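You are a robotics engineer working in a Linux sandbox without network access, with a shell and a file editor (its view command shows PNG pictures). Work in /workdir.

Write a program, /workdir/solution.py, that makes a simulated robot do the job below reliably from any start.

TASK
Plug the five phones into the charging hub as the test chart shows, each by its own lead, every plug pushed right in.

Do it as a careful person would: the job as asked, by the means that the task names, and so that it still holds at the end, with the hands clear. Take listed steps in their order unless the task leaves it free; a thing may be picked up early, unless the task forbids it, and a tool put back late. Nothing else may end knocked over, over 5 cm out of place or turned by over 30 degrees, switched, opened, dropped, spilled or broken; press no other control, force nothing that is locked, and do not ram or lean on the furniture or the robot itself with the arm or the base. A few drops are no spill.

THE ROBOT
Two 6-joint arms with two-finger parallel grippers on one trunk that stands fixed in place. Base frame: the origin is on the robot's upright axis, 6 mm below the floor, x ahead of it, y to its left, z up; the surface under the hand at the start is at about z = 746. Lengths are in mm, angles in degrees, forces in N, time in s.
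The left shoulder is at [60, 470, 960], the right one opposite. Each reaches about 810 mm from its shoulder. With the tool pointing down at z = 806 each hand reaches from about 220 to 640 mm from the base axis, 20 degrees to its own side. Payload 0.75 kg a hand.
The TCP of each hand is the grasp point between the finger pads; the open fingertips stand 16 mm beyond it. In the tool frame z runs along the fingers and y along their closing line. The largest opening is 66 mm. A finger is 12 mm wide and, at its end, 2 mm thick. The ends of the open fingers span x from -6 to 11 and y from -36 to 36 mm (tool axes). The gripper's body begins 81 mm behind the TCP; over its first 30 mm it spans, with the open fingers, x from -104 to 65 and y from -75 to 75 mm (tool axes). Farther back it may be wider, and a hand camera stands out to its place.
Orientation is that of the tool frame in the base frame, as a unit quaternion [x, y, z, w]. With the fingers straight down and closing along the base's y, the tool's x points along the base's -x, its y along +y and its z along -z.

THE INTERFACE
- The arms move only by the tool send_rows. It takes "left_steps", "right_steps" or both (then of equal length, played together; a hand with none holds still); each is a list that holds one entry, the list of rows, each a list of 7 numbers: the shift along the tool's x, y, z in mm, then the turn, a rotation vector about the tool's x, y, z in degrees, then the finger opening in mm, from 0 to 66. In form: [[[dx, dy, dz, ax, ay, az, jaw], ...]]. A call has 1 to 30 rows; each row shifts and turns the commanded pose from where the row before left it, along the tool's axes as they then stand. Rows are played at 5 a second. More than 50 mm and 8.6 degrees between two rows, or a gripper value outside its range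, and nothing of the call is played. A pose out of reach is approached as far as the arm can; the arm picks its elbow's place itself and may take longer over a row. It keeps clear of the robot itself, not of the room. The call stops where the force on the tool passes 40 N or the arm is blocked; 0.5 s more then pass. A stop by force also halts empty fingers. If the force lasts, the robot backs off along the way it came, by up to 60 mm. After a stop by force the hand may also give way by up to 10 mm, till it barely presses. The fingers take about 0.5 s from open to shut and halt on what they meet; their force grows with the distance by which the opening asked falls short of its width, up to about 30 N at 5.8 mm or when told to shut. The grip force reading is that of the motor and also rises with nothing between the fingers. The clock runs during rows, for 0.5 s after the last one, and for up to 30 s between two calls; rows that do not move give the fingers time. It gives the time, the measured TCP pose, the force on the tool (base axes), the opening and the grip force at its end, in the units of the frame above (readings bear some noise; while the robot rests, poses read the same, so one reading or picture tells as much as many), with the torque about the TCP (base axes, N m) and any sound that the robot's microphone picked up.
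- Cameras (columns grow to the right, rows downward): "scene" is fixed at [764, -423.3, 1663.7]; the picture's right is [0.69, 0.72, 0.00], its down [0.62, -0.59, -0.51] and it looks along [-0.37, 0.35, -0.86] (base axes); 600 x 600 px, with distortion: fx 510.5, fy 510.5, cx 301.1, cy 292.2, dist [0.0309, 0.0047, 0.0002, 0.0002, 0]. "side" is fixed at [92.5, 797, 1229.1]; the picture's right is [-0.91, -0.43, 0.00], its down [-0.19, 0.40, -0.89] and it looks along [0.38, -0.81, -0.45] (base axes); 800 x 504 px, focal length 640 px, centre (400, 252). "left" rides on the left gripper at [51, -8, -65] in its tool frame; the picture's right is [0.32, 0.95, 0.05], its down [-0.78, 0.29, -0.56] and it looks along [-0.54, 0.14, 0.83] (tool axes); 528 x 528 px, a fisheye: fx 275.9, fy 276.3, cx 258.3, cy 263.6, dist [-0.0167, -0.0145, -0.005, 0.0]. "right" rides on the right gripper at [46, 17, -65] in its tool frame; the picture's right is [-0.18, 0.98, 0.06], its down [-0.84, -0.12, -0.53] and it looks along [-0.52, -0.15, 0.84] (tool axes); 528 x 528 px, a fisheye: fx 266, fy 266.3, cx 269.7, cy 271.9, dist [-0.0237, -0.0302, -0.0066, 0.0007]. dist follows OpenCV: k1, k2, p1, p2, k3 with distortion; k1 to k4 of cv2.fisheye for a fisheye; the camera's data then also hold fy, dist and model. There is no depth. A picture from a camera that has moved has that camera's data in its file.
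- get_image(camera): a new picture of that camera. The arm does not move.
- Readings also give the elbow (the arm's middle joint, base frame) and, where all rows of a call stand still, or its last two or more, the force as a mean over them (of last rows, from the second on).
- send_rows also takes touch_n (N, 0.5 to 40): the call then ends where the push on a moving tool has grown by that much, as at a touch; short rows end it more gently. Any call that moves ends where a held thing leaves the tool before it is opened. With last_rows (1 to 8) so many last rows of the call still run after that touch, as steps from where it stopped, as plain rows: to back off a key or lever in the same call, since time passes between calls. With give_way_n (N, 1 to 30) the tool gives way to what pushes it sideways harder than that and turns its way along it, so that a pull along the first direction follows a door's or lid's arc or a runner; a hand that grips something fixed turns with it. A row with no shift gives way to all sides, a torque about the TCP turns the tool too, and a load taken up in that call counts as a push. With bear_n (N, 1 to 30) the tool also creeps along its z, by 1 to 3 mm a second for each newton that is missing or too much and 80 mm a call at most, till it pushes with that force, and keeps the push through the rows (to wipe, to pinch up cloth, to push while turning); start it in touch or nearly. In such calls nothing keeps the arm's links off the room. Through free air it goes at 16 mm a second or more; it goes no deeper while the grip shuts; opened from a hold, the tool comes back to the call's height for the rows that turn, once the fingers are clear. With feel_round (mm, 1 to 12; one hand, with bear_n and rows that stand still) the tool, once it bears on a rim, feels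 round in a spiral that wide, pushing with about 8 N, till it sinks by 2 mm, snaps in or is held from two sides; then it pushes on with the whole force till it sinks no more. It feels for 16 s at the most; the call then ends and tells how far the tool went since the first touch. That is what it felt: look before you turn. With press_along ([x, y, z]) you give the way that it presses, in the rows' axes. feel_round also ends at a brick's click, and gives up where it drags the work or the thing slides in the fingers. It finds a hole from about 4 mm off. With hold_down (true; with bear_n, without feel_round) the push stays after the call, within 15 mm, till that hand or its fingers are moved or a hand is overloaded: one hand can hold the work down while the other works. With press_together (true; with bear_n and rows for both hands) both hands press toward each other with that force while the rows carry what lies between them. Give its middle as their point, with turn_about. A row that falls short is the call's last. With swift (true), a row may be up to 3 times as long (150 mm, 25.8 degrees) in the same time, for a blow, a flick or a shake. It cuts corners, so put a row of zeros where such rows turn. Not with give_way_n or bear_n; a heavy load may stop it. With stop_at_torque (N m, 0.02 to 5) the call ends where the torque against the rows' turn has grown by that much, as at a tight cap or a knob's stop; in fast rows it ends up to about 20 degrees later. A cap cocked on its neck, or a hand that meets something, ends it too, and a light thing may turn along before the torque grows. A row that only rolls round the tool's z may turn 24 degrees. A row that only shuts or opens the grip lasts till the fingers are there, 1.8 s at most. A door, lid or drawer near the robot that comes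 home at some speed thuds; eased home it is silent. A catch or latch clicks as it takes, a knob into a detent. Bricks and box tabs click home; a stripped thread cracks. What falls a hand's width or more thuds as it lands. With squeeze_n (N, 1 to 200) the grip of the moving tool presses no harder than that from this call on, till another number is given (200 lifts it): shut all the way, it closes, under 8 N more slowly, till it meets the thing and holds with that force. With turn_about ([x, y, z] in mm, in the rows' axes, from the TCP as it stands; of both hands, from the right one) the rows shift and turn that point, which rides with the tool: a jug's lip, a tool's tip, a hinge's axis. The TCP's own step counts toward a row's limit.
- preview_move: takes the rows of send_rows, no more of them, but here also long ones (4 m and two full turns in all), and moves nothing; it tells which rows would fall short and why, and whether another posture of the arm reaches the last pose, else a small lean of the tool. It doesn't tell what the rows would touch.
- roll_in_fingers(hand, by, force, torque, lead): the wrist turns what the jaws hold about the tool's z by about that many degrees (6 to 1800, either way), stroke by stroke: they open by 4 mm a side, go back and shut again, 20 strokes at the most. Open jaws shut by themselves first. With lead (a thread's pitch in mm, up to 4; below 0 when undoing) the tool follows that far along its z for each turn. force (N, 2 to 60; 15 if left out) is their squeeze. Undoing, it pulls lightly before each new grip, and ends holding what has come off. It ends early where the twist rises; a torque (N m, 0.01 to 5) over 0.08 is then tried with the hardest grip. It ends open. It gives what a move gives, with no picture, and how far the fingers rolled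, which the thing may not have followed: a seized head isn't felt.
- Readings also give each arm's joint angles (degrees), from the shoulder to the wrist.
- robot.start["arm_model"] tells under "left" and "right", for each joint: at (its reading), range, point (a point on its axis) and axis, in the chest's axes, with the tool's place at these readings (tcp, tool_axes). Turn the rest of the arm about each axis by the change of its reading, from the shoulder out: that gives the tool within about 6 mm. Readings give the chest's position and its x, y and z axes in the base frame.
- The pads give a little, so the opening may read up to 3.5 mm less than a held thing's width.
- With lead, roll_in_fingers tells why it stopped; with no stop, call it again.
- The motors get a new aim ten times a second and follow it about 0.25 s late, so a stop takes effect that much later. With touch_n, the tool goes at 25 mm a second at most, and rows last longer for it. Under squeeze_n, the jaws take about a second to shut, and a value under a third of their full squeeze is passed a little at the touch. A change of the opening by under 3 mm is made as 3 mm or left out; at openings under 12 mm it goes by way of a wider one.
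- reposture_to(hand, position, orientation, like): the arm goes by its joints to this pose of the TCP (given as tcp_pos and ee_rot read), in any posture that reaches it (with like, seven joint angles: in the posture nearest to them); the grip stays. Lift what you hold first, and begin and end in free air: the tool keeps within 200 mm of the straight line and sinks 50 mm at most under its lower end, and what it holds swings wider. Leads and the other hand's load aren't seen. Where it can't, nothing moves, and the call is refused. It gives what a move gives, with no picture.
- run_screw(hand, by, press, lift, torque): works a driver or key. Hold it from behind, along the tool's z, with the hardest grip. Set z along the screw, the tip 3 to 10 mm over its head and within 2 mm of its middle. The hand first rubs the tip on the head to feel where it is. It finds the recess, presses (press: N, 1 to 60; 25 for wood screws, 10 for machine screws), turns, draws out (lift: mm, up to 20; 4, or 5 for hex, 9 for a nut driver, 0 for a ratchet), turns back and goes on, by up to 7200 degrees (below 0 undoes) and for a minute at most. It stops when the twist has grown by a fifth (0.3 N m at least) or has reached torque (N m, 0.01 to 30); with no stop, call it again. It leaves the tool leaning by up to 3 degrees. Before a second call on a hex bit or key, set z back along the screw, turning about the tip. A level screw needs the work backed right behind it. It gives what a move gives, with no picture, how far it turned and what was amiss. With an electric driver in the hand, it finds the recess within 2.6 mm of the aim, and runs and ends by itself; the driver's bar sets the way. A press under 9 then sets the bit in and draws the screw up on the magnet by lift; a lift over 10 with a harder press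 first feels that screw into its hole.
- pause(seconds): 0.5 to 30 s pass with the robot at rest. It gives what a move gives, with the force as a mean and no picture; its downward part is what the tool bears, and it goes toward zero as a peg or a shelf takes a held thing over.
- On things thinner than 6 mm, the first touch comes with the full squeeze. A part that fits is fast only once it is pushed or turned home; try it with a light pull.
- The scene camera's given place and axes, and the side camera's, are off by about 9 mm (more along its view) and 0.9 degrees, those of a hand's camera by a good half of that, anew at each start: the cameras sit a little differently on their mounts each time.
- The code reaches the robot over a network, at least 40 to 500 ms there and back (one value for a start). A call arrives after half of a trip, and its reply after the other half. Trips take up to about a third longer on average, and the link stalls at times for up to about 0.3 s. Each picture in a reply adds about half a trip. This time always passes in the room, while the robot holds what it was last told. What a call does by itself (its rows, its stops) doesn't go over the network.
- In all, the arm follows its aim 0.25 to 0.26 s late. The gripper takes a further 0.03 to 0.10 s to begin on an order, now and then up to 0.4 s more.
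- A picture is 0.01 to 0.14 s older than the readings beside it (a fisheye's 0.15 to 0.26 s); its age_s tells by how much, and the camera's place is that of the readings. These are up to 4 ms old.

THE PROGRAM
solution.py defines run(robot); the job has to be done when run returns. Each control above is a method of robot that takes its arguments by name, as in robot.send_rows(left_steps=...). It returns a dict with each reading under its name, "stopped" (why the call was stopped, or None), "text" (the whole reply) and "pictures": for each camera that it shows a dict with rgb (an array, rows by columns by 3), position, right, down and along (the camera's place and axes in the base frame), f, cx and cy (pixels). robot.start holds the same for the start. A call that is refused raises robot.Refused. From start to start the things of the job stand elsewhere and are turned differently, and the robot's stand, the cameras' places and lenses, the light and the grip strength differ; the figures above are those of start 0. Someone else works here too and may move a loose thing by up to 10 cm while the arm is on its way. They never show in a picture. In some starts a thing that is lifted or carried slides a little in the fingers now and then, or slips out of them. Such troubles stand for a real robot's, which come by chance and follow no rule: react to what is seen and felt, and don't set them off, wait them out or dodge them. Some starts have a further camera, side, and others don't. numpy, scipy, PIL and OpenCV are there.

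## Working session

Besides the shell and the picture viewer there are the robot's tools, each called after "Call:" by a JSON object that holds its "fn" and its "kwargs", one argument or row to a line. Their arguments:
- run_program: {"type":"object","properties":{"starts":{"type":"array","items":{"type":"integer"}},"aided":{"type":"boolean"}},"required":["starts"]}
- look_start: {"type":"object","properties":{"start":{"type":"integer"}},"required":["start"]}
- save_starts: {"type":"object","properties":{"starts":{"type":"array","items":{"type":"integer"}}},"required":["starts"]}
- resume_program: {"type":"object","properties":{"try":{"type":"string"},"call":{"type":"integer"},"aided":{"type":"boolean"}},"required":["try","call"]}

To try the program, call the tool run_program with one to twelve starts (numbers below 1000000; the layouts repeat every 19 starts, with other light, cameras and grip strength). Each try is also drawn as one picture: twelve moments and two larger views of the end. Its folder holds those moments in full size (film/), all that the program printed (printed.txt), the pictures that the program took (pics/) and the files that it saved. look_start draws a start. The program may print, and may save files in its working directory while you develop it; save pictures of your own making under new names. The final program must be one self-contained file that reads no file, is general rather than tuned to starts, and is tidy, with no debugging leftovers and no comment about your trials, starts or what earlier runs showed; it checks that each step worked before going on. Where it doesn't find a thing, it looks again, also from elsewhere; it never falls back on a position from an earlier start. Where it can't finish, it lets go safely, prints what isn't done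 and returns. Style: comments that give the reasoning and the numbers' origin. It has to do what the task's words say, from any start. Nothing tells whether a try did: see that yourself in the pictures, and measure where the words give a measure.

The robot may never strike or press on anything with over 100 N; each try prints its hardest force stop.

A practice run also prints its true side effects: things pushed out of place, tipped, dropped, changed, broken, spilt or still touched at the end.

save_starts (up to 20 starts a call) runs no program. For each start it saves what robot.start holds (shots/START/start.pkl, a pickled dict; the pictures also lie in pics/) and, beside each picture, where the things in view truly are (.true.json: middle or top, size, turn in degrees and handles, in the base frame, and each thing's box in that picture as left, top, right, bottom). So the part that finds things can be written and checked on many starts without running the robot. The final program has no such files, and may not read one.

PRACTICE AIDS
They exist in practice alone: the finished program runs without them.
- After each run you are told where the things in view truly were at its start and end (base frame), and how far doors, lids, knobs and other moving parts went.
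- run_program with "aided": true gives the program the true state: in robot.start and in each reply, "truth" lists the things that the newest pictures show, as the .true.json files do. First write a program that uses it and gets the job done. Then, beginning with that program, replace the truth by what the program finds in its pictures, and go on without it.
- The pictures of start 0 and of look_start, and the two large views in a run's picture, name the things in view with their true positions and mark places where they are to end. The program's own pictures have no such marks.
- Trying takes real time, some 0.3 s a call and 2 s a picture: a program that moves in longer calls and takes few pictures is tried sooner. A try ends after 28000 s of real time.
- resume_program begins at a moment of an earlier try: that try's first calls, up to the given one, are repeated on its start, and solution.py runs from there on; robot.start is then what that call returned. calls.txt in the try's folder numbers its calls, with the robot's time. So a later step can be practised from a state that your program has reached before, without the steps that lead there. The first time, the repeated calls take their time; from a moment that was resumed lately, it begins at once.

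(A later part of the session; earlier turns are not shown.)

```bash
cd /workdir && cat src/50_plugs.py src/60_looking.py
```

```text
# ---------------------------------------------------------------- plugs

# Length, width, height and edge radius of a plug's body, metal nose and strain relief, measured in pictures.
PLUG_PARTS = {"wide": np.array([[26.7, 16.35, 8.6, 1.1], [9.2, 12.4, 4.5, 0.3], [8.2, 5.7, 5.7, 2.85]]),
              "slim": np.array([[23.9, 12.3, 6.7, 1.1], [6.8, 8.6, 2.6, 0.5], [8.2, 5.7, 5.7, 2.85]])}
CABLE = 3.5         # its thickness
LYING = 4.0         # height of a lying plug's middle
SURE = 0.7          # a plug's outline fits a plug by about 0.8, and other things by 0.6 at the most
CLEAR = 2.3         # a plug in plain view has a clarity of 2.7 to 5, one behind a cable about 2 or less
# White and grey differ only in brightness, so pictures are first sorted by hue alone.
HUES = {"red": "red", "blue": "blue", "yellow": "yellow", "white": "white", "grey": "white"}


class Shape:
    """A kind of plug. Its frame lies in the middle of the body, x toward the nose."""

    def __init__(self, port):
        self.kind = port.kind
        body, nose, relief = PLUG_PARTS[self.kind] * port.scale
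        self.length, self.width, self.height = body[:3]
        self.nose = nose[0]
        self.tip = np.array([body[0] / 2 + nose[0], 0, 0])
        self.parts = [(np.array([x, 0, 0]), part[:3], part[3]) for x, part in
                      ((0, body), ((body[0] + nose[0]) / 2, nose), (-(body[0] + relief[0]) / 2, relief))]

    def corners(self):
        """Of body, relief, the first 14 mm of cable (too stiff to bend much), nose, and as much room ahead of it."""
        body, nose, relief = (middle + CORNERS * (size - 0.4 * radius * np.array([0, 1, 1]))
                              for middle, size, radius in self.parts)
        cable = [relief[:, 0].min() - 7, 0, 0] + CORNERS * [14, CABLE, CABLE]
        return np.array([body, relief, cable, nose, self.tip + [5, 0, 0] + CORNERS * [10, CABLE, CABLE]])

    def top(self):
        """Points on the body's upper face, clear of its edges."""
        return plane_grid(UP * self.height / 2, *np.eye(3)[:2], self.length / 2 - 4, self.width / 2 - 3, 1.5).reshape(-1, 3)

    def edges(self, eye):
        """Runs of three points, about 4 mm long, on the edges that face the eye; and the part each is on."""
        runs, owners = [], []
        for part, (middle, size, radius) in enumerate(self.parts):
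            half = size / 2 - radius
            for k, *signs in itertools.product(range(3), (-1, 1), (-1, 1)):
                others = [axis for axis in range(3) if axis != k]
                facing = (eye - middle)[others] * signs - half[others]
                if facing.max() > 0 and half[k] > 1:
                    count = max(1, round(half[k] / 2))
                    # A rounded edge shows as a line along its middle, or where the sight line grazes it.
                    outward = unit(np.ones(2) if facing.min() > 0 else np.abs(facing[::-1]))
                    points = np.empty((3 * count, 3))
                    points[:, k] = np.linspace(-half[k], half[k], 3 * count + 2)[1:-1]
                    points[:, others] = (half[others] + radius * outward) * signs
                    runs.extend((points + middle).reshape(-1, 3, 3))
                    owners += [part] * count
        return np.array(runs), np.array(owners)


def tint(rgb):
    return ((rgb + 3) / (rgb.sum(-1, keepdims=True) + 9)).astype(np.float32)


def hue_maps(rgb, lens, **nearby):
    """For wood and each hue of lead, how surely each pixel has it; `nearby` gives colours seen on the spot."""
    usual = {hue: lens.white * LEAD_COLOURS[hue] for hue in HUES.values()} | {"wood": lens.wood}
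    seen = tint(rgb)
    off = {hue: np.linalg.norm(seen - tint(colour), axis=-1) for hue, colour in (usual | nearby).items()}
    likeness = special.softmax(-np.array(list(off.values())) / 0.008, axis=0)
    maps = dict(zip(off, likeness * (rgb.max(-1) > 0.25 * lens.wood.max())))

    def excess(colour):
        brighter = np.log((colour.sum(-1) + 9) / (nearby["wood"].sum(-1) + 9))
        yellower = (tint(colour) - tint(nearby["wood"])) @ unit(tint(usual["yellow"]) - tint(lens.wood))
        return (yellower + np.maximum(0.15 * brighter, 0.06 * brighter)).astype(np.float32)

    if "wood" in nearby:
        # The wood may have the very hue of the yellow lead. Then that is a fifth brighter than the wood beside it.
        limit = np.maximum(excess(nearby["yellow"]) / 2, 0.015) if "yellow" in nearby else 0.022
        either = maps["yellow"] + maps["wood"]
        maps["yellow"] = either * special.expit((excess(rgb) - limit) / 0.003)
        maps["wood"] = either - maps["yellow"]
    # Blurred together, blue and wood look white.
    halo = maps["white"] * cv2.dilate(maps["blue"], np.ones((5, 5))) * cv2.dilate(maps["wood"], np.ones((5, 5)))
    maps["white"] -= halo
    bluish = off["blue"] < 1.5 * off["wood"]        # being darker, blue shows less in an even blend
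    maps["blue"] += halo * bluish
    maps["wood"] += halo * ~bluish
    return maps


def local_wood(rgb, lens, free):
    """The wood's median colour round each pixel. Other things are chequered black and white, which cancels out."""
    maps = hue_maps(rgb, lens)
    wooden = (maps["wood"] + maps["yellow"]) * free > 0.5
    chequer = np.indices(wooden.shape).sum(0) % 2 * 255
    median = cv2.medianBlur(np.where(wooden[..., None], rgb.round(), chequer[..., None]).astype(np.uint8), 71)
    return np.where(cv2.blur(wooden.astype(np.float32), (71, 71))[..., None] > 0.1, median, lens.wood).astype(np.float32)


# How well a plug's outline fits a picture (shared over joint area), and how the plug lies then.
Fit = collections.namedtuple("Fit", "overlap centre yaw")


class Sighting:
    """Something plug-like on the bench, as one picture shows it, with the best fit of each kind of plug."""

    def __init__(self, fits, shade):
        self.fits, self.shade = fits, shade
        self.overlap, self.centre = max(fits.values(), key=lambda fit: fit.overlap)[:2]


class Plan:
    """One picture laid out on the bench at a millimetre a cell, sorted by hue."""

    HALF, SLIDE = 42, 8     # half the side of a plug's stencil, and how far it is slid about
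    EDGE = HALF + SLIDE

    def __init__(self, view, centre, reach, solids):
        self.view = view
        reach += self.EDGE
        self.points = plane_grid(centre, -np.eye(3)[1], np.eye(3)[0], reach, reach, 1.0)
        pixels = view.project(self.points).astype(np.float32)
        self.rgb = cv2.remap(blur(view.rgb.astype(np.float32), 0.7), pixels, None, cv2.INTER_LINEAR)
        line = view.eye - self.points
        steep = np.linalg.norm(line, axis=-1) < 2.6 * line[..., 2]
        self.free = cv2.remap(view.unblocked(1), pixels, None, cv2.INTER_NEAREST) * steep
        for corners in solids:
            cv2.fillConvexPoly(self.free, cv2.convexHull(self.cells(corners).astype(np.int32)), 0)
        self.wood = local_wood(self.rgb, view.lens, self.free)
        self.maps = {hue: share * self.free for hue, share in hue_maps(self.rgb, view.lens, wood=self.wood).items()}
        self.known = sum(self.maps.values())
        # Between two plugs that touch, their rounded edges leave a dark line.
        light = self.rgb.sum(-1)
        self.seams = light < 0.86 * cv2.morphologyEx(light, cv2.MORPH_CLOSE, disc(3))

    def cells(self, points):
        """(column, row) at which points appear."""
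        eye, first = self.view.eye, self.points[0, 0]
        spots = eye + (points - eye) * (eye[2] - first[2]) / np.maximum(eye[2] - points[..., 2:], 2.0)
        return (first - spots)[..., 1::-1]

    def stencils(self, shape, spot, yaw, on_side):
        """Where a plug lying there shows its colour, where its nose, and the fringe round it."""
        middle = spot + UP * ((shape.width if on_side else shape.height) / 2 - LYING)
        corners = middle + shape.corners @ (heading(yaw) @ turn([on_side * np.pi / 2, 0, 0])).T
        canvas, layers = np.zeros((4 * (2 * self.HALF + 1),) * 2, np.uint8), []
        for outline in 4 * (self.cells(corners) - self.cells(spot) + self.HALF) + 2:
            cv2.fillConvexPoly(canvas, cv2.convexHull(outline.astype(np.int32)), 255)
            layers.append(canvas.copy())
        colour, whole, ahead = (cv2.resize(layer, None, fx=0.25, fy=0.25, interpolation=cv2.INTER_AREA) / np.float32(255)
                                for layer in layers[2:])
        return colour, whole - colour, cv2.dilate(ahead, disc(5)) - whole

    def sighting(self, shapes, hue, core, neighbours):
        """Fit each kind of plug, flat and on its narrow side, to the blob with this core."""
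        row, column = np.argwhere(core).mean(0).round().astype(int)
        near = np.s_[row - self.EDGE:row + self.EDGE + 1, column - self.EDGE:column + self.EDGE + 1]
        # Sheen and shadow shift the colours, so the blob is cut out again by its own.
        colour, spot, free = np.median(self.rgb[core], 0), self.points[row, column], self.free[near]
        maps = hue_maps(self.rgb[near], self.view.lens, wood=self.wood[near], **{hue: colour})
        own, metal = maps[hue] * free * (1 - 0.7 * neighbours[near].astype(np.float32)), maps["white"] * free
        # Another cable may lie over the plug, and what is hidden may be more of the same thing: both count half.
        within = own + cv2.morphologyEx(sum(maps.values()) - maps["wood"] - maps[hue], cv2.MORPH_TOPHAT, disc(4)) * free / 2
        beyond = own + (1 - self.known[near]) / 2
        telling = 0.5 if hue == "white" else 1.0        # a white cable that runs on looks like a nose, too

        def fit(shape, yaw, on_side):
            body, nose, fringe = self.stencils(shape, spot, yaw, on_side)
            hit, tipped, spilt = (cv2.matchTemplate(image, stencil, cv2.TM_CCORR) for image, stencil in (
                (within, body), (metal, nose), (beyond, fringe if hue == "white" else fringe + nose)))
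            shared = hit + telling * np.minimum(2 * telling * tipped, nose.sum())
            place, overlap, _ = peak(shared / (body.sum() + telling * nose.sum() + spilt)) or (np.zeros(2), 0.0, 0.0)
            return Fit(overlap - 0.03 * on_side, spot - np.r_[place - self.SLIDE, 0], wrap(yaw))       # flat is likelier

        def best(fits):
            return max(fits, key=lambda one: one.overlap)

        rough = best(fit(shapes[1], yaw, False) for yaw in np.radians(range(0, 360, 15))).yaw
        fits = {}
        for shape in shapes:
            tried = []
            for on_side in (False, True):
                found = best(fit(shape, rough + way + step, on_side) for way in (0, np.pi) for step in np.radians([-9, 0, 9]))
                for step in np.radians([4, 2, 1]):
                    found = best([found, fit(shape, found.yaw - step, on_side), fit(shape, found.yaw + step, on_side)])
                tried.append(found)
            fits[shape] = best(tried)
        # The wood lies in the same light as the plug, so this ratio tells white from grey.
        return Sighting(fits, (colour[1] + 1) / self.wood[row, column, 1])

    def sightings(self, shapes, hue):
        """Plugs in this picture: spots of a lead's hue, thicker than its cable, that a plug's outline fits."""
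        blobs = ((blur(self.maps[hue], 1.0) > 0.5) & ~self.seams).astype(np.uint8)
        thick = cv2.erode(blobs, disc(4))
        # A slim plug on its side is not quite twice as wide as its cable.
        thick |= cv2.erode(blobs, disc(2)) & (blur(self.maps[hue], 3.5) > 0.58) & ~cv2.dilate(thick, disc(14))
        _, cores, sizes, middles = cv2.connectedComponentsWithStats(thick)
        on_wood = np.pad(cv2.blur(self.maps["wood"], (51, 51))[self.EDGE:-self.EDGE, self.EDGE:-self.EDGE], self.EDGE)
        likely = [k for k, (column, row) in enumerate(middles[1:].round().astype(int), 1)
                  if 8 < sizes[k, cv2.CC_STAT_AREA] < 800 and on_wood[row, column] > 0.25]
        found = [self.sighting(shapes, hue, cores == k, cv2.dilate(thick * np.isin(cores, likely) * (cores != k), disc(4)))
                 for k in likely]
        return [one for one in found if one.overlap > 0.5 and not any(
            other.overlap > one.overlap and np.linalg.norm(other.centre - one.centre) < 9 for other in found)]

    def strands(self, hue, shade):
        """(place, yaw) wherever such a cable runs with room for a fingertip on both sides."""
        yaws, scores = np.radians(range(-90, 90, 15)), []
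        for yaw in yaws:
            along, across = np.abs(np.tensordot(heading(-yaw)[:2, :2], np.indices((31, 31)) - 15, 1))
            line, sides = (cv2.filter2D(self.maps[name], -1, band * (along < 10) / (band * (along < 10)).sum())
                           for name, band in ((hue, across < 3), ("wood", np.abs(across - 8.5) < 3.5)))
            scores.append(line - 5 * (1 - sides))
        best, shades = np.max(scores, 0), (self.rgb[..., 1] + 1) / (self.wood[..., 1] + 1) / shade
        # Being round, a cable looks a little darker than its plug.
        found = (best == cv2.dilate(best, disc(8))) & (best > 0.4) & (0.68 < shades) & (shades < 1.2)
        return list(zip(self.points[found], yaws[np.argmax(scores, 0)[found]]))


def hidden(points, eye, corners):
    """Which points the convex solid with these corners hides from the eye."""
    planes = ConvexHull(corners).equations
    outside, slope = planes[:, :3] @ eye + planes[:, 3], (points - eye) @ planes[:, :3].T + 1e-12
    crossing = -outside / slope
    return np.where(slope < 0, crossing, 0).max(-1) < np.minimum(np.where(slope > 0, crossing, 1).min(-1), 1)


class Hold:
    """A plug between an arm's fingers: its middle and axes in the tool frame."""

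    # How far it may sit from where it was meant to: along, across, up (mm); roll, pitch, yaw. The pads fix
    # three of these; in their own plane it can slide and pivot.
    PLAY = np.r_[1.5, 0.5, 0.8, np.radians([2.0, 2.5, 1.5])]
    NOISE = np.array([0, 0.7, 0.35, 0.7, 0.35, 0.7])        # within that play, the share of a finding that is noise

    def __init__(self, arm, shape, centre, axes):
        self.arm, self.shape, self.centre, self.axes = arm, shape, centre, axes

    @property
    def tip(self):
        return self.centre + self.axes @ self.shape.tip

    def tool_pose(self, centre, axes):
        """Where the tool has to be for the plug to have this pose."""
        R = axes @ self.axes.T
        return centre - R @ self.centre, R

    def at_port(self, port, tip):
        """The tool's pose with the plug in line with a port and its tip at this place of the port's frame."""
        return self.tool_pose(port.centre + port.axes @ (tip - self.shape.tip), port.axes)

    def changed(self, change):
        return Hold(self.arm, self.shape, self.centre + self.axes @ change[:3], self.axes @ turn(change[3:]))

    def pixels(self, view, points, changes):
        """Where points of the plug appear, for each of these small changes of its pose."""
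        eye, eye_axes = view.chain.mount()
        points = changes[:, None, :3] + points @ Rotation.from_rotvec(-changes[:, 3:]).as_matrix()
        return view.lens.project((points - (eye - self.centre) @ self.axes) @ (self.axes.T @ eye_axes)).astype(np.float32)

    def strangeness(self, view, hue):
        """How unlike the plug each pixel is, from 0 to 1. Its colour is taken from where it is meant to be."""
        rgb = blur(view.rgb.astype(np.float32), 1.0)
        top = self.pixels(view, self.shape.top, np.zeros((1, 6)))
        colours = cv2.remap(rgb, top, None, cv2.INTER_LINEAR)[0]
        fitting = cv2.remap(hue_maps(rgb, view.lens)[hue], top, None, cv2.INTER_LINEAR)[0]
        colour = np.median(colours[fitting >= np.median(fitting)], axis=0)
        brighter = np.log((rgb.sum(-1) + 9) / (colour.sum() + 9))
        # Within the hand's shadow the plug is about half as bright as outside it.
        off = ((chroma(rgb) - chroma(colour)) ** 2).sum(-1) / (0.12 + 0.25 * np.linalg.norm(chroma(colour) - chroma(view.lens.white))) ** 2
        return 1 - np.exp(-off - (brighter / np.where(brighter > 0, 1.0, 0.55)) ** 4).astype(np.float32)

    def agreement(self, view, strange, sigma):
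        """Rates small changes of this pose: contrast across the edges, an even top, and something else ahead."""
        eye = view.chain.mount()[0]
        shape, own_eye = self.shape, (eye - self.centre) @ self.axes

        def behind_fingers(points):
            return np.any([hidden(self.centre + points @ self.axes.T, eye, (FINGER + [0, view.width / 2, 0]) * [1, sense, 1])
                           for sense in (1, -1)], 0)

        runs, owners = shape.edges(own_eye)
        covered = behind_fingers(runs)
        for part, corners in zip((0, 2, -1), shape.corners):
            covered |= hidden(runs, own_eye, corners) & (owners != part)[:, None]
        runs = runs[covered.sum(1) < 2].reshape(-1, 3)
        top = shape.top[~behind_fingers(shape.top)]
        if len(runs) < 18 or len(top) < 10:
            return lambda changes: np.full(len(changes), -10.0)
        rgb = 100 * np.log(blur(view.rgb.astype(np.float32), sigma) + 40)
        slopes = [cv2.Scharr(rgb, -1, *axis, scale=1 / 32) for axis in ((1, 0), (0, 1))]
        strange = blur(strange, sigma)
        flaws = 0.5 * np.sqrt(np.linalg.norm(slopes, axis=(0, 3))) + 3 * strange
        ahead = plane_grid(shape.tip + [1, 0, shape.height / 2], *np.eye(3)[:2], 2, 2, 2.0).reshape(-1, 3)

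        def rate(changes):
            on_edges = self.pixels(view, runs, changes)
            gx, gy = (cv2.remap(slope, on_edges, None, cv2.INTER_CUBIC).reshape(len(changes), -1, 3, 3).mean(2) for slope in slopes)
            along = on_edges[:, 2::3] - on_edges[:, ::3]
            length = np.linalg.norm(along, axis=-1) + 1e-6
            contrast = np.linalg.norm(gx * along[..., 1:] - gy * along[..., :1], axis=-1) / length
            # The square root lets faint edges count beside strong ones.
            return (np.average(np.sqrt(contrast), axis=1, weights=length)
                    + 0.7 * cv2.remap(strange, self.pixels(view, ahead, changes), None, cv2.INTER_LINEAR).mean(1)
                    - cv2.remap(flaws, self.pixels(view, top, changes), None, cv2.INTER_LINEAR, borderValue=5).mean(1))

        return rate

    def measured(self, view, hue, in_port=False):
        """The hold that the picture shows, and how clear its edges are.

        Random poses are tried and drawn in round the best of them (the cross-entropy method), first on a blurred
        picture. They start from several pitches in case the plug has pivoted; in a port, from several depths.
        """
        chance, results, strange = np.random.default_rng(0), [], self.strangeness(view, hue)
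        free = np.array([1, 0, 0, 0, 0, 0] if in_port else [1, 0, 1, 0, 1, 0], bool)
        for way, width in ((0, 0.7), (0, 2.0), (-1, 2.0), (1, 2.0)):
            total = np.array([-4.5 * abs(way) + 1.5 * way, 0, 0, 0, 0, 0] if in_port else [0, 0, 0, 0, way / 4, 0])
            for sigma, spread in ((1.2 * width, np.where(free, width, 0.7)), (0.7, 0.5)):
                rate = self.changed(total).agreement(view, strange, sigma)
                mean, covariance = np.zeros(6), np.diag((self.PLAY * spread) ** 2)
                for _ in range(10):
                    changes = chance.multivariate_normal(mean, covariance, 300)
                    off = ((total + changes) / self.PLAY) ** 2
                    score = rate(changes) - np.where(free, 0.03 * np.log1p(off), 0.015 * off).sum(1)
                    best = changes[np.argsort(-score)[:40]]
                    mean, covariance = best.mean(0), 0.75 * np.cov(best.T) + 0.25 * covariance
                total = total + mean
            results.append((score.max(), total))
        clarity, total = max(results, key=lambda result: result[0])
        print('fit', [round(float(r[0]), 2) for r in results], total[:3], np.degrees(total[3:]))  #DBG
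        return self.changed(total - self.NOISE * np.clip(total, -self.PLAY, self.PLAY)), clarity


# ---------------------------------------------------------------- moving about and looking

def skin(corners, count):
    """Points all over a convex solid: `count` of them on the line between each two of its corners."""
    return np.unique(np.concatenate([np.linspace(a, b, count) for a, b in itertools.combinations(corners, 2)]), axis=0)


FINGER_SKIN = skin(FINGER[:8], 12)
# The rest of the hand in the tool frame, from the task's figures: brackets, rails and camera.
HAND = skin(np.array([[x, sense * y, z] for sense in (1, -1) for x, y, z in
                      [(-104, 25, -81), (65, 35, -81), (30, 75, -81), (-30, 75, -81), (55, 25, -62)]], float), 5)

# Calibration postures of the left hand (x, y, height over the bench, yaw, lean, roll); the right one mirrors
# them. They turn every joint widely, yet stay high above the near half of the bench, where nothing tall stands.
SURVEY = [(340, 200, 240, 0, 0, 0), (360, 300, 230, 0, -10, 0), (380, 430, 210, -20, -10, -10),
          (480, 470, 190, -40, 0, 0), (520, 480, 180, -10, 12, 10), (500, 370, 170, 20, 15, 0),
          (470, 310, 170, 45, -5, -10), (420, 330, 150, 30, -20, 10), (400, 400, 120, 0, -25, -15),
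          (370, 260, 130, -30, -10, 15), (360, 150, 150, -50, 0, 0), (370, 60, 170, -20, -10, 0),
          (380, 20, 200, 0, 10, 0), (440, 130, 200, 0, 10, 0)]


class Workshop:
    """Both arms and what is known of the place. Only one hand is out at a time; the other waits aloft."""

    def __init__(self, robot):
        self.arms = [Arm(robot, "left"), Arm(robot, "right")]
        self.bench = Bench(self.arms)
        self.station = None

    def clearance(self, p, R, jaw):
        """Least distance of the fingers from the station, and of the rest of the hand from station and bench."""
        finger = FINGER_SKIN + [0, jaw / 2, 0]
        fingers, body = p + np.r_[finger, finger * [1, -1, 1]] @ R.T, p + HAND @ R.T
        return min(self.station.clearance(np.r_[fingers, body]), body[:, 2].min() - self.bench.z - 8)

    def park(self, arm):
        home = np.array([330, arm.sign * 430, self.bench.z + 290])
        if np.linalg.norm(arm.p - home) > 30:
            above = np.r_[arm.p[:2], max(arm.p[2], self.bench.z + 120)]
            arm.follow(arm.path([above, home - 10 * UP, home], tool_axes(0, 0), step=40))

    def travel(self, arm, p, R, height=0.0, by=(), step=30.0, jaw=None):
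        """Rise, cross (by way of the points `by`) and descend, as low as keeps the hand clear of the station."""
        for other in self.arms:
            if other is not arm:
                self.park(other)
        if jaw is not None:
            arm.jaw = float(jaw)
        jaw = arm.jaw or arm.width
        wanted = min(12.0, self.clearance(p, R, jaw) - 4, self.clearance(arm.p, arm.R, jaw) - 4)
        for lift in (0, 25, 50, 80, 120):
            top = max(arm.p[2], p[2], self.bench.z + height) + lift
            path = arm.path([np.r_[point[:2], top] for point in (arm.p, *by, p)] + [p], R, step)
            if all(self.clearance(*arm.chain.true_pose(q), jaw) > wanted for q in path):
                return arm.follow(path)
        raise Trouble(f"the {arm.side} hand has no clear way to {np.round(p)}")

    def look_at(self, target, distance, slant, yaws, leans, arms=None):
        """Picture of a point from the first pose within reach; None if there is none.

        The point is to lie `distance` from the camera and `slant` degrees ahead of the fingers' direction:
        at 30 it shows between the fingertips, below that in the free half of the picture.
        """
        nearest = sorted(arms or self.arms, key=lambda arm: np.linalg.norm(arm.chain.points[1] - target))
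        for lean, yaw, arm in itertools.product(leans, yaws, nearest):
            eye, R = arm.chain.mount()[0], tool_axes(yaw, np.radians(lean))
            ray = unit(np.array([-np.sin(np.radians(slant)), -eye[1] / 130, np.cos(np.radians(slant))]))
            p = target - R @ (eye + distance * ray)
            if arm.chain.room(p, R) > 3 and self.clearance(p, R, JAW_OPEN) > 10 and p[2] > self.bench.z + 40:
                self.travel(arm, p, R, height=100)
                if arm.jaw < JAW_OPEN:
                    arm.grip(JAW_OPEN)
                return arm.look()
        return None

    def calibrate(self):
        for arm in self.arms:
            arm.regain()
            self.park(arm)
        for arm in self.arms:
            views = []
            for x, y, height, yaw, lean, roll in SURVEY:
                arm.move([x, arm.sign * y, self.bench.z + height],
                         tool_axes(*np.radians([arm.sign * yaw, lean, arm.sign * roll])))
                views.append(arm.look())
            self.park(arm)
            self.bench.learn_wood(views)
            self.bench.learn_white(views)
            for view in views:
                self.bench.add(view)
        if not any(self.bench.calibrate() < 0.3 for _ in range(3)):
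            raise Trouble("the hand cameras could not be calibrated on the bench")

    def find_station(self):
        """From the calibration views; failing that, from a further row of views along the bench."""
        views = list(self.bench.views)
        for y in (60, 180, 300, None):
            try:
                self.station = Station(views, self.bench.z)
                return
            except Trouble:
                if y is None:
                    raise
            for arm in self.arms:
                arm.move([430, arm.sign * y, self.bench.z + 240], tool_axes(0, 0))
                views.append(arm.look())
                self.park(arm)

    def add_views(self, views):
        """Tie further views into the calibration, which also gives each its own exact pose."""
        views = [view for view in views if view]
        for view in views:
            self.bench.add(view)
        self.bench.link(views, 4)
        self.bench.adjust([2, 0.6, 0.3])
        return views

    def view_port(self, port, swing, distance=140, arms=None):
        yaws = port.yaw + np.radians(swing + np.array([0, 10, -10]))
        return self.look_at(port.centre, distance, 33, yaws, (15, 22, 30), arms)

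    def map_ports(self):
        """Each hand looks at the three phones and three hub ports on its side; then at any still unsure."""
        station, views = self.station, []
        for arm, order in zip(self.arms, (1, -1)):
            for k, port in enumerate(station.phones[::order][:3] + station.hub[::order][2::-1]):
                views.append(self.view_port(port, -arm.sign * (20 if k % 2 == 0 else 0), arms=[arm]))
        views = self.add_views(views)
        for reach in ([12, 8], [12, 8], [4, 3]):
            for port in station.hub + station.phones:
                port.triangulate(views, reach)
            station.settle()
        for port in station.hub + station.phones:
            if len(port.sightings) < 3:
                self.remap_port(port, views)
        for arm in self.arms:
            self.bench.learn_white([view for view in self.bench.views if view.side == arm.side])

    def remap_port(self, port, views):
        for swing, distance in ((18, 140), (-18, 140), (0, 130), (30, 160), (-30, 160)):
            views += self.add_views([self.view_port(port, swing, distance)])
            if port.triangulate(views, [12, 8]):
                self.station.settle()
                if port.triangulate(views, [4, 3]):
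                    return
        raise Trouble(f"{port.name} was not found")

    def read_wiring(self):
        """(lead colour, hub port, phone port) for each line of the chart, once two pictures of it agree."""
        station, readings = self.station, {}
        phones = read_phone_colours(station)
        if phones is None:
            raise Trouble("the phones' colours could not be told apart")
        for y in (0, -75, 60, -35, -125, 110, -175, 160):
            view = self.look_at(station.at(290, y, 170), 380, 55, station.yaw + np.radians([0, 10, -10, 20, -20]), (25, 30))
            reading = view and read_chart(view, station.chart)
            if reading:
                readings[view], icon = reading
                for earlier, lines in readings.items():
                    if lines == readings[view] and np.linalg.norm(earlier.eye - view.eye) > 40:
                        station.chart = locate_chart(earlier, view, icon, station.chart)
                        print('chart', station.local(station.chart.icon), np.degrees([station.chart.yaw, station.yaw]), station.origin)  #DBG
                        return [(lead, port, station.phones[phones.index(phone)])
                                for (lead, phone), port in zip(lines, station.hub)]
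        raise Trouble("the chart could not be read")
```

```bash
cd /workdir && sed -n 1,360p src/70_job.py
```

```text
# ---------------------------------------------------------------- the job

# How far in front of its port a held plug is measured: there its tip shows against something plain.
STANDOFF = {"wide": 22.0, "slim": 48.0}
ALOFT = 110.0       # carried this high, a plug passes over the cables that arch down from the phones
OPEN_BENCH = [290, -470], [600, 470]        # least and greatest x and y at which a cable is let go: well on the bench
# Where to try in turn after meeting the rim (across, up). A nose goes in from up to about 1 mm off.
RETRIES = [(0, 0), (0, 0.9), (0, -0.9), (1.2, 0), (-1.2, 0), (0, 2), (0, -2)]
# One round of wiggling for each newton of push: force ahead, left and up, and torque about the upright (N m).
WIGGLE = np.array([[1, 0.3 * y, 0.35 * z, 0, 0, 0.025 * z] for y, z in
                   [(1, 0), (1, 1), (0, 1), (-1, 1), (-1, 0), (-1, -1), (0, -1), (1, -1), (0, 0), (0, 0)]])


class Plug:
    """One end of a lead and the port it belongs in."""

    def __init__(self, colour, shape, port):
        self.colour, self.hue, self.shape, self.port = colour, HUES[colour], shape, port
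        self.name = f"the {shape.kind} {colour} plug"
        self.mate = self.centre = self.shade = None
        self.yaw = self.gap = 0.0
        self.begun = self.dragged = False
        self.failures = self.rolls = 0
        self.misses = []        # where a grip on it or its cable has failed

    @property
    def seated(self):
        return self.port.filled

    def seated_centre(self):
        return self.port.centre - self.port.axes[:, 0] * self.shape.length / 2

    def whereabouts(self):
        return next(place for place in (self.centre, self.mate.centre, self.port.centre) if place is not None)

    def misses_at(self, place):
        return sum(np.linalg.norm(place - miss) < 15 for miss in self.misses)

    def likeness(self, sighting):
        """How well a sighting suits this plug by outline, shade and place; below 0 it is something else."""
        gain = (sighting.fits[self.shape].overlap - 0.52) / 0.02 - 2 * self.misses_at(sighting.centre)
        gain -= (np.log(sighting.shade / self.shade) / (0.15 if self.hue == "white" else 0.35)) ** 2
        if self.centre is not None:
            gain -= min(np.linalg.norm(sighting.centre - self.centre) / (120 if self.dragged else 50), 3.0) ** 2
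        return gain

    def seen_as(self, sighting):
        _, self.centre, self.yaw = sighting.fits[self.shape]
        self.dragged = False


def ranked(options):
    """Of (merit, choice) pairs, the possible choices from the best down."""
    return (choice for merit, choice in sorted(options, key=lambda option: -option[0]) if merit > -np.inf)


def pair_up(plugs, sightings):
    """Which sighting is which plug, for those that have one."""
    gains = np.array([[max(plug.likeness(one), 0.0) for one in sightings] for plug in plugs])
    return {plugs[i]: sightings[j] for i, j in zip(*linear_sum_assignment(-gains)) if gains[i, j] > 0}


def strongest(sightings, count):
    """The places where most pictures agree on a plug, each with its best fits and its median shade."""
    places = []
    while sightings and len(places) < count:
        groups = [[other for other in sightings if np.linalg.norm(other.centre - one.centre) < 10] for one in sightings]
        group = max(groups, key=lambda group: sum((one.overlap - 0.5) ** 3 for one in group))
        fits = {shape: max((one.fits[shape] for one in group), key=lambda fit: fit.overlap) for shape in group[0].fits}
        places.append(Sighting(fits, np.median([one.shade for one in group])))
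        sightings = [one for one in sightings if one not in group]
    return [place for place in places if place.overlap > 0.64]


class Job(Workshop):
    def __init__(self, robot):
        super().__init__(robot)
        self.plugs, self.shapes = [], []
        self.taken = self.hold = None       # the plug in hand as it was picked up, and as it was last seen

    # -------- finding plugs

    def on_bench(self, point):
        return np.r_[point[:2], self.bench.z + LYING]

    def plan(self, view, centre, reach):
        return Plan(view, self.on_bench(centre), reach, self.station.solids())

    def look_down(self, target, yaw, distance, tilt=0):
        """From as steeply above as can be, and along `yaw` if possible, so that a plug hides nothing beside it."""
        radial = sorted((np.arctan2(*(target - arm.chain.points[1])[1::-1]) for arm in self.arms), key=abs)
        for farther, leans in ((0, (-10, 0)), (50, (-10, 0)), (0, (10, 20)), (50, (10, 20, 30, 40))):
            view = self.look_at(target, distance + farther, 15, [yaw, yaw / 2, 0.0] + radial, np.add(leans, tilt))
            if view:
                return view
        return None

    def sweep(self, first):
        """Pictures that between them cover the bench round the station, the nearest to `first` first."""
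        spots = [self.station.at(x, side * y, LYING) for side in (1, -1) for x, y in
                 ((-110, 60), (-90, 200), (10, 210), (-50, 350), (80, 300), (190, 300), (60, 440), (200, 440), (120, 560))]
        for spot in sorted(spots, key=lambda spot: np.linalg.norm(spot - first)):
            view = abs(spot[1]) < 560 and self.look_down(spot, 0.0, 230)
            if view:
                yield self.plan(view, spot, 170)

    def take_stock(self):
        """Find all ten plugs while they lie free. Of two colourless ones the brighter is the white one."""
        white = np.mean([arm.lens.white[1] / arm.lens.wood[1] for arm in self.arms])
        for plug in self.plugs:
            plug.shade = 1.05 * white * LEAD_COLOURS[plug.colour][1]
        plans = (self.plan(view, view.eye + 200 * view.axes[:, 2], 220) for view in self.bench.views[:2 * len(SURVEY)])
        further = self.sweep(self.station.at(200, 0, 0))
        sightings, found = {hue: [] for hue in HUES.values()}, {}
        while plans:
            for plan in plans:
                for hue, seen in sightings.items():
                    seen += plan.sightings(self.shapes, hue)
            found = {}
            for hue, seen in sightings.items():
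                alike = [plug for plug in self.plugs if plug.hue == hue]
                found |= pair_up(alike, strongest(seen, len(alike)))
            plans = list(itertools.islice(further, len(found) < len(self.plugs)))
        for plug, sighting in found.items():
            print('stock', plug.name, sighting.centre, round(sighting.overlap, 2), round(float(sighting.shade / plug.shade), 2))  #DBG
            plug.seen_as(sighting)
            plug.shade = sighting.shade

    def spot(self, plug, plan):
        """The plug's sighting in this picture, if it has one. Notes on the way where those like it lie."""
        sightings = plan.sightings(self.shapes, plug.hue)
        found = pair_up([other for other in self.plugs if other.hue == plug.hue and not other.seated], sightings)
        print('spot', plug in found, [(*(round(f.overlap, 2) for f in o.fits.values()), round(float(o.shade / plug.shade), 2), *o.centre[:2].round().tolist(), round(np.degrees(o.fits[plug.shape].yaw))) for o in sightings])  #DBG
        for other, sighting in found.items():
            if other is not plug and sighting.overlap > SURE:
                other.seen_as(sighting)
        return found.get(plug)

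    def close_in(self, plug):
        """Go from where the plug was last seen to a picture from right above it; None if it is not there."""
        sure = None
        for turned, tilt in ((0.0, 0), (0.8, 20), (-0.8, 20)):      # a cable may hide it from one side
            for _ in range(3):
                target, roughly = plug.centre, plug.dragged
                view = self.look_down(target, *((turned, 230) if roughly else (plug.yaw + turned, 165)), tilt)
                plan = view and self.plan(view, target, 180)
                sighting = plan and self.spot(plug, plan)
                if not sighting:
                    break
                plug.seen_as(sighting)
                if np.linalg.norm(plug.centre - target) < 30 and not roughly:
                    return plan
                sure = plan if sighting.overlap > SURE else None
        return sure

    def find(self, plug):
        """A fresh picture of the plug, wherever it lies now; None if it is nowhere to be seen on the bench."""
        if plug.centre is not None and (plan := self.close_in(plug)):
            return plan
        last, unsure = plug.centre, []
        for wide in self.sweep(plug.whereabouts()):
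            sighting = self.spot(plug, wide)
            if sighting and sighting.overlap > SURE:
                plug.seen_as(sighting)
                return self.close_in(plug) or wide
            unsure += [sighting] if sighting else []
        for sighting in sorted(unsure, key=plug.likeness, reverse=True)[:3]:
            plug.seen_as(sighting)
            if plan := self.close_in(plug):
                return plan
        plug.centre = last
        return None

    # -------- planning

    def grasp(self, arm, shape, centre, yaw, lean, twist=0, roll=0):
        """Tool pose that takes a lying plug by its sides with the fingertips on the bench, and the hold it gives.

        Angles in degrees. Closing, the fingers turn the plug through a small `twist` or `roll`.
        """
        R = tool_axes(yaw + np.radians(twist), np.radians(lean), np.radians(roll))
        tips = (FINGER[:4] + [0, shape.width / 2 + 3, 0])
        tips = np.r_[tips, tips * [1, -1, 1]] @ R.T
        p = np.r_[centre[:2] - tips.mean(0)[:2], centre[2] - LYING - tips[:, 2].min()]
        middle = (centre + (shape.height / 2 - LYING) * UP - p) @ R * [1, 0, 1]
        return p, R, Hold(arm, shape, middle, tool_axes(np.pi * (abs(twist) > 90), np.radians(lean)).T)

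    def room_at_port(self, hold, port):
        """The arm's room for pushing the plug in as it is held; below 0 if that cannot be done."""
        poses = [hold.at_port(port, [x, 0, 0]) for x in (-STANDOFF[port.kind], hold.shape.nose + 4)]
        fingertip = ((FINGER[:4] - hold.centre) @ hold.axes)[:, 0].max()
        lean = np.degrees(np.arctan2(hold.axes[2, 0], -hold.axes[0, 0]))
        if not 8 < lean < 48 or fingertip > hold.shape.length / 2 - 2 or self.clearance(*poses[0], 30) < 2:
            return -90.0
        return min(hold.arm.chain.room(*pose) for pose in poses)

    def ease(self, arm, p, R, jaw):
        """The room for coming down to this pose, from 0 to 1; far below 0 if out of reach or too near the station."""
        gap = min(self.clearance(p + height * UP, R, jaw) for height in (0, 30))
        room = -90.0 if gap < 3 else min(arm.chain.room(p + height * UP, R) for height in (0, 40))
        return -np.inf if room < 1.5 else (min(room, 8) + min(gap, 8)) / 16

    def merit(self, p, R, hold, lean=31, twist=0, roll=0):
        """How good a grasp is: 1 with ample room and the hand square to the plug at its usual lean."""
        return self.ease(hold.arm, p, R, hold.shape.width + 12) - abs(lean - 31) / 80 - (abs(twist) + abs(roll)) / 27

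    def direct_grasp(self, plug):
        """The best grasp after which the same hand can push the plug in; None if there is none."""
        options = []
        for arm, lean in itertools.product(self.arms, (31, 25, 37, 19, 13)):
            room = self.room_at_port(self.grasp(arm, plug.shape, plug.centre, plug.yaw, lean)[2], plug.port)
            for twist in (0, 10, -10, 20, -20) if room > 5 else ():
                grasp = self.grasp(arm, plug.shape, plug.centre, plug.yaw, lean, twist)
                options.append((self.merit(*grasp, lean, twist) + min(room, 12) / 16, grasp))
        return next(ranked(options), None)

    def resting_places(self, plug, hold, roll=0):
        """Where this hand can lay the plug so that a direct grasp follows, the handiest first.

        Gives the plug's middle and yaw there and the tool's pose, which may be rolled about the plug (degrees).
        """
        bend = plug.centre - 200 * heading(plug.yaw)[:, 0]     # the cable will trail toward about here
        options = []
        for x, y, yaw in itertools.product(range(270, 600, 30), range(-450, 430, 30), np.radians(range(-75, 76, 25))):
            centre = self.on_bench([x, y])
            local = self.station.local(centre)
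            in_front = abs(local[1]) < 170 and local[0] > -85      # seated plugs stand out 45 mm from the hub
            taut = plug.mate.seated and np.linalg.norm(centre - plug.mate.port.centre) > 330
            if not in_front and not taut and self.station.clearance(centre[None]) > 55:
                trail = np.arctan2(*(centre - bend)[1::-1])
                effort = (np.linalg.norm(centre - plug.centre) + 0.7 * np.linalg.norm(centre - plug.port.centre)
                          + 55 * abs(wrap(yaw - trail)) + 25 * yaw ** 2 + max(0, 310 - x))
                options.append((-effort, (centre, yaw)))
        takers = [(arm, lean) for arm in self.arms for lean in (31, 19)
                  if self.room_at_port(self.grasp(arm, plug.shape, plug.centre, 0.0, lean)[2], plug.port) > 5]
        for centre, yaw in ranked(options):
            # Rolled, the lower finger needs room to open.
            p, R = hold.tool_pose(centre + UP * (8 if roll else 1), heading(yaw) @ turn([np.radians(roll), 0, 0]))
            # The stiff cable may turn the plug once it is let go, so the next grasp needs some leeway.
            if self.clearance(p, R, 30) > 4 and hold.arm.chain.room(p, R) > 3 and any(
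                    all(self.merit(*self.grasp(arm, plug.shape, centre, yaw + turned, lean)) > 0.8
                        for turned in (-0.35, 0.35)) for arm, lean in takers):
                yield centre, yaw, p, R

    def fetching_grasp(self, plug):
        """The best of all grasps that can bring the plug to a resting place; None if there is none."""
        options = []
        # Rolled by more than this, the upper fingertip would pass over the plug.
        for arm, lean, twist, flip, roll in itertools.product(
                self.arms, (45, 40, 30, 20, 10, 0, -10, -20, -30), (0, 13, -13, 26, -26), (0, 180), (0, 11, -11)):
            grasp = self.grasp(arm, plug.shape, plug.centre, plug.yaw, lean, twist + flip, roll)
            options.append((self.merit(*grasp, lean, twist, roll) - 0.2 * bool(flip), grasp))
        best = itertools.islice(ranked(options), 8)
        return next((grasp for grasp in best if next(self.resting_places(plug, grasp[2]), None)), None)

    def hauling_grasp(self, plug, strands, origin, shift):
        """Of these places on its cable, the one by which the plug can be drawn farthest along `shift`.

        Gives the place, the cable's yaw, the arm, its pose and where the hand is to go; None if none will do.
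        """
        options, way = [], unit(shift)
        for place, yaw in strands:
            run = self.on_bench(np.clip((place + shift)[:2], *OPEN_BENCH)) - place
            ahead, aside = (place - origin) @ way, abs(cross(way, place - origin)[2])
            if run @ way > 40:
                options.append((min(ahead, 150) - aside / 2 + run @ way - 100 * plug.misses_at(place), (place, yaw, run)))
        for place, yaw, run in ranked(options):
            for roll, lean, arm, flip in itertools.product((0, 11, -11), (0, 15, -15, 30), self.arms, (0, 180)):
                p, R, _ = self.grasp(arm, self.shapes[1], place, yaw, lean, flip, roll)
                if all(self.ease(arm, end, R, 15) > 0.7 for end in (p, p + run)):
                    return place, yaw, arm, p, R, p + run
        return None

    # -------- handling

    @staticmethod
    def finger_gaps(plug, plan):
        """How far to the plug's left and right a fingertip may come down without enclosing a neighbour."""
        axes, gaps = heading(plug.yaw), []
        for outward in (axes[:, 1], -axes[:, 1]):
            points = plane_grid(plug.centre + (plug.shape.width / 2 + 9) * outward, outward, axes[:, 0], 6, 7, 1.0)
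            bare = cv2.remap(plan.maps["wood"] + 1 - plan.known, plan.cells(points).astype(np.float32), None, cv2.INTER_LINEAR)
            free = 3 + np.r_[bare.mean(0)[1:] < 0.75, True].argmax()
            gaps.append(np.clip(free / 2 - 1, 3.0, 6.0))
        return gaps

    @staticmethod
    def shut_on(arm, p, R, axes, opening, play, **options):
        """Come straight down to p, at most `play` mm off across the axes, and shut; False if the way is barred."""
        arm.grip(opening, rows=1)
        aim = p.copy()
        for _ in range(3):
            arm.move(aim + 11 * UP, R, step=6)
            miss = (arm.p - p) @ axes[:, :2]
            print('   above', (arm.p - p) @ axes)  #DBG
            better = aim - 0.6 * axes[:, :2] @ miss
            if abs(miss[0]) < 2.5 and abs(miss[1]) < play or arm.chain.room(better - 3 * UP, R) < 0:
                break
            aim = better
            arm.move(aim + 22 * UP, R, step=10)
        for _ in range(3):
            aim[2] -= 1.0
            arm.move(aim, R, step=4, free=False)
            high = arm.p[2] - p[2]
            if not 1.0 < high < CABLE + 2:
                break
        if high > CABLE + 2:
            # A finger stands on a neighbouring plug. Opening draws that aside.
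            print('NOTE blocked', (arm.p - p) @ axes, arm.force)  #DBG
            arm.grip(opening + 16, rows=5)
            return False
        arm.grip(0, rows=5, **options)
        print('   shut', (arm.p - p) @ axes, arm.width)  #DBG
        return True

    def take(self, plug, grasp, left=5.0, right=5.0):
        """Grip the plug; True if it is held fit for pushing: not tilted, and not just by its upper half."""
        p, R, hold = grasp
        arm, shape, axes = hold.arm, plug.shape, heading(plug.yaw)
        p = p + axes[:, 1] * (left - right) / 2
        opening = shape.width + left + right + 18 * abs(R[:, 1] @ axes[:, 0])
        if not self.shut_on(arm, p, R, axes, opening, 0.4 * min(left, right)):
            arm.move(p + 35 * UP, R, step=12)
            raise Trouble(f"{plug.name} is hemmed in")
        if not shape.height - 2.4 < arm.width < np.hypot(shape.width, shape.height):        # the pads give 1 mm
            if abs(arm.width + 1 - plug.mate.shape.width) < 1 and not plug.mate.seated:
                plug.centre, plug.mate.centre = plug.mate.centre, plug.centre       # it is the other end
            arm.grip(max(opening, arm.width + 4))
            arm.move(p + 35 * UP, R, step=12)
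            raise Trouble(f"{plug.name} was not gripped cleanly")
        hold.centre += (p - arm.p) @ R * [1, 0, 1]
        self.taken = self.hold = hold
        plug.begun = True
        return -2.4 < arm.width - shape.width < 0.2 and arm.p[2] - p[2] < 2.5

    def pick(self, plug, grasp, plan):
        p, R, hold = grasp
        left, right = self.finger_gaps(plug, plan)
        plug.misses.append(plug.centre)     # unless all goes well
        # The fingers come down shut and open only just above the plug, so that no arching cable gets between them.
        self.travel(hold.arm, p + heading(plug.yaw) @ [0, (left - right) / 2, 24], R, height=80, jaw=1)
        below = self.plan(hold.arm.look(), plug.centre, 0)
        middle = np.s_[Plan.HALF + 2:-Plan.HALF - 2, Plan.HALF + 2:-Plan.HALF - 2]
        print('pick', hold.arm.side, 'gaps', left, right, 'hue', np.array([below.maps[plug.hue][middle].mean(), below.known[middle].mean()]), 'z', R[:, 2] @ heading(plug.yaw), 'q', np.degrees(hold.arm.q).round())  #DBG
        if below.maps["wood"][middle].mean() > 0.7:
            raise Trouble(f"{plug.name} has been moved")
        flat = self.take(plug, grasp, left, right)
        hold.arm.move(p + 35 * UP, R, step=12)
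        plug.misses.pop()
        return flat

    def nudge(self, plug):
        """With the shut fingertips, push a plug sideways clear of the station; False if they find no room there."""
        way = max(np.outer([1, -1], heading(plug.yaw)[:, 1]),
                  key=lambda way: self.station.clearance((plug.centre + 20 * way)[None]))
        behind, run, options = plug.centre - (plug.shape.width / 2 + 2.5) * way, 45 * way, []
        for arm, yaw, lean, roll in itertools.product(self.arms, range(-90, 91, 15), (0, 20, 35), range(-30, 31, 15)):
            R = tool_axes(*np.radians([yaw, lean, roll]))
            tips = FINGER[:4:2] @ R.T
            p = behind - np.r_[tips.mean(0)[:2], tips[:, 2].min() + LYING - 1]
```

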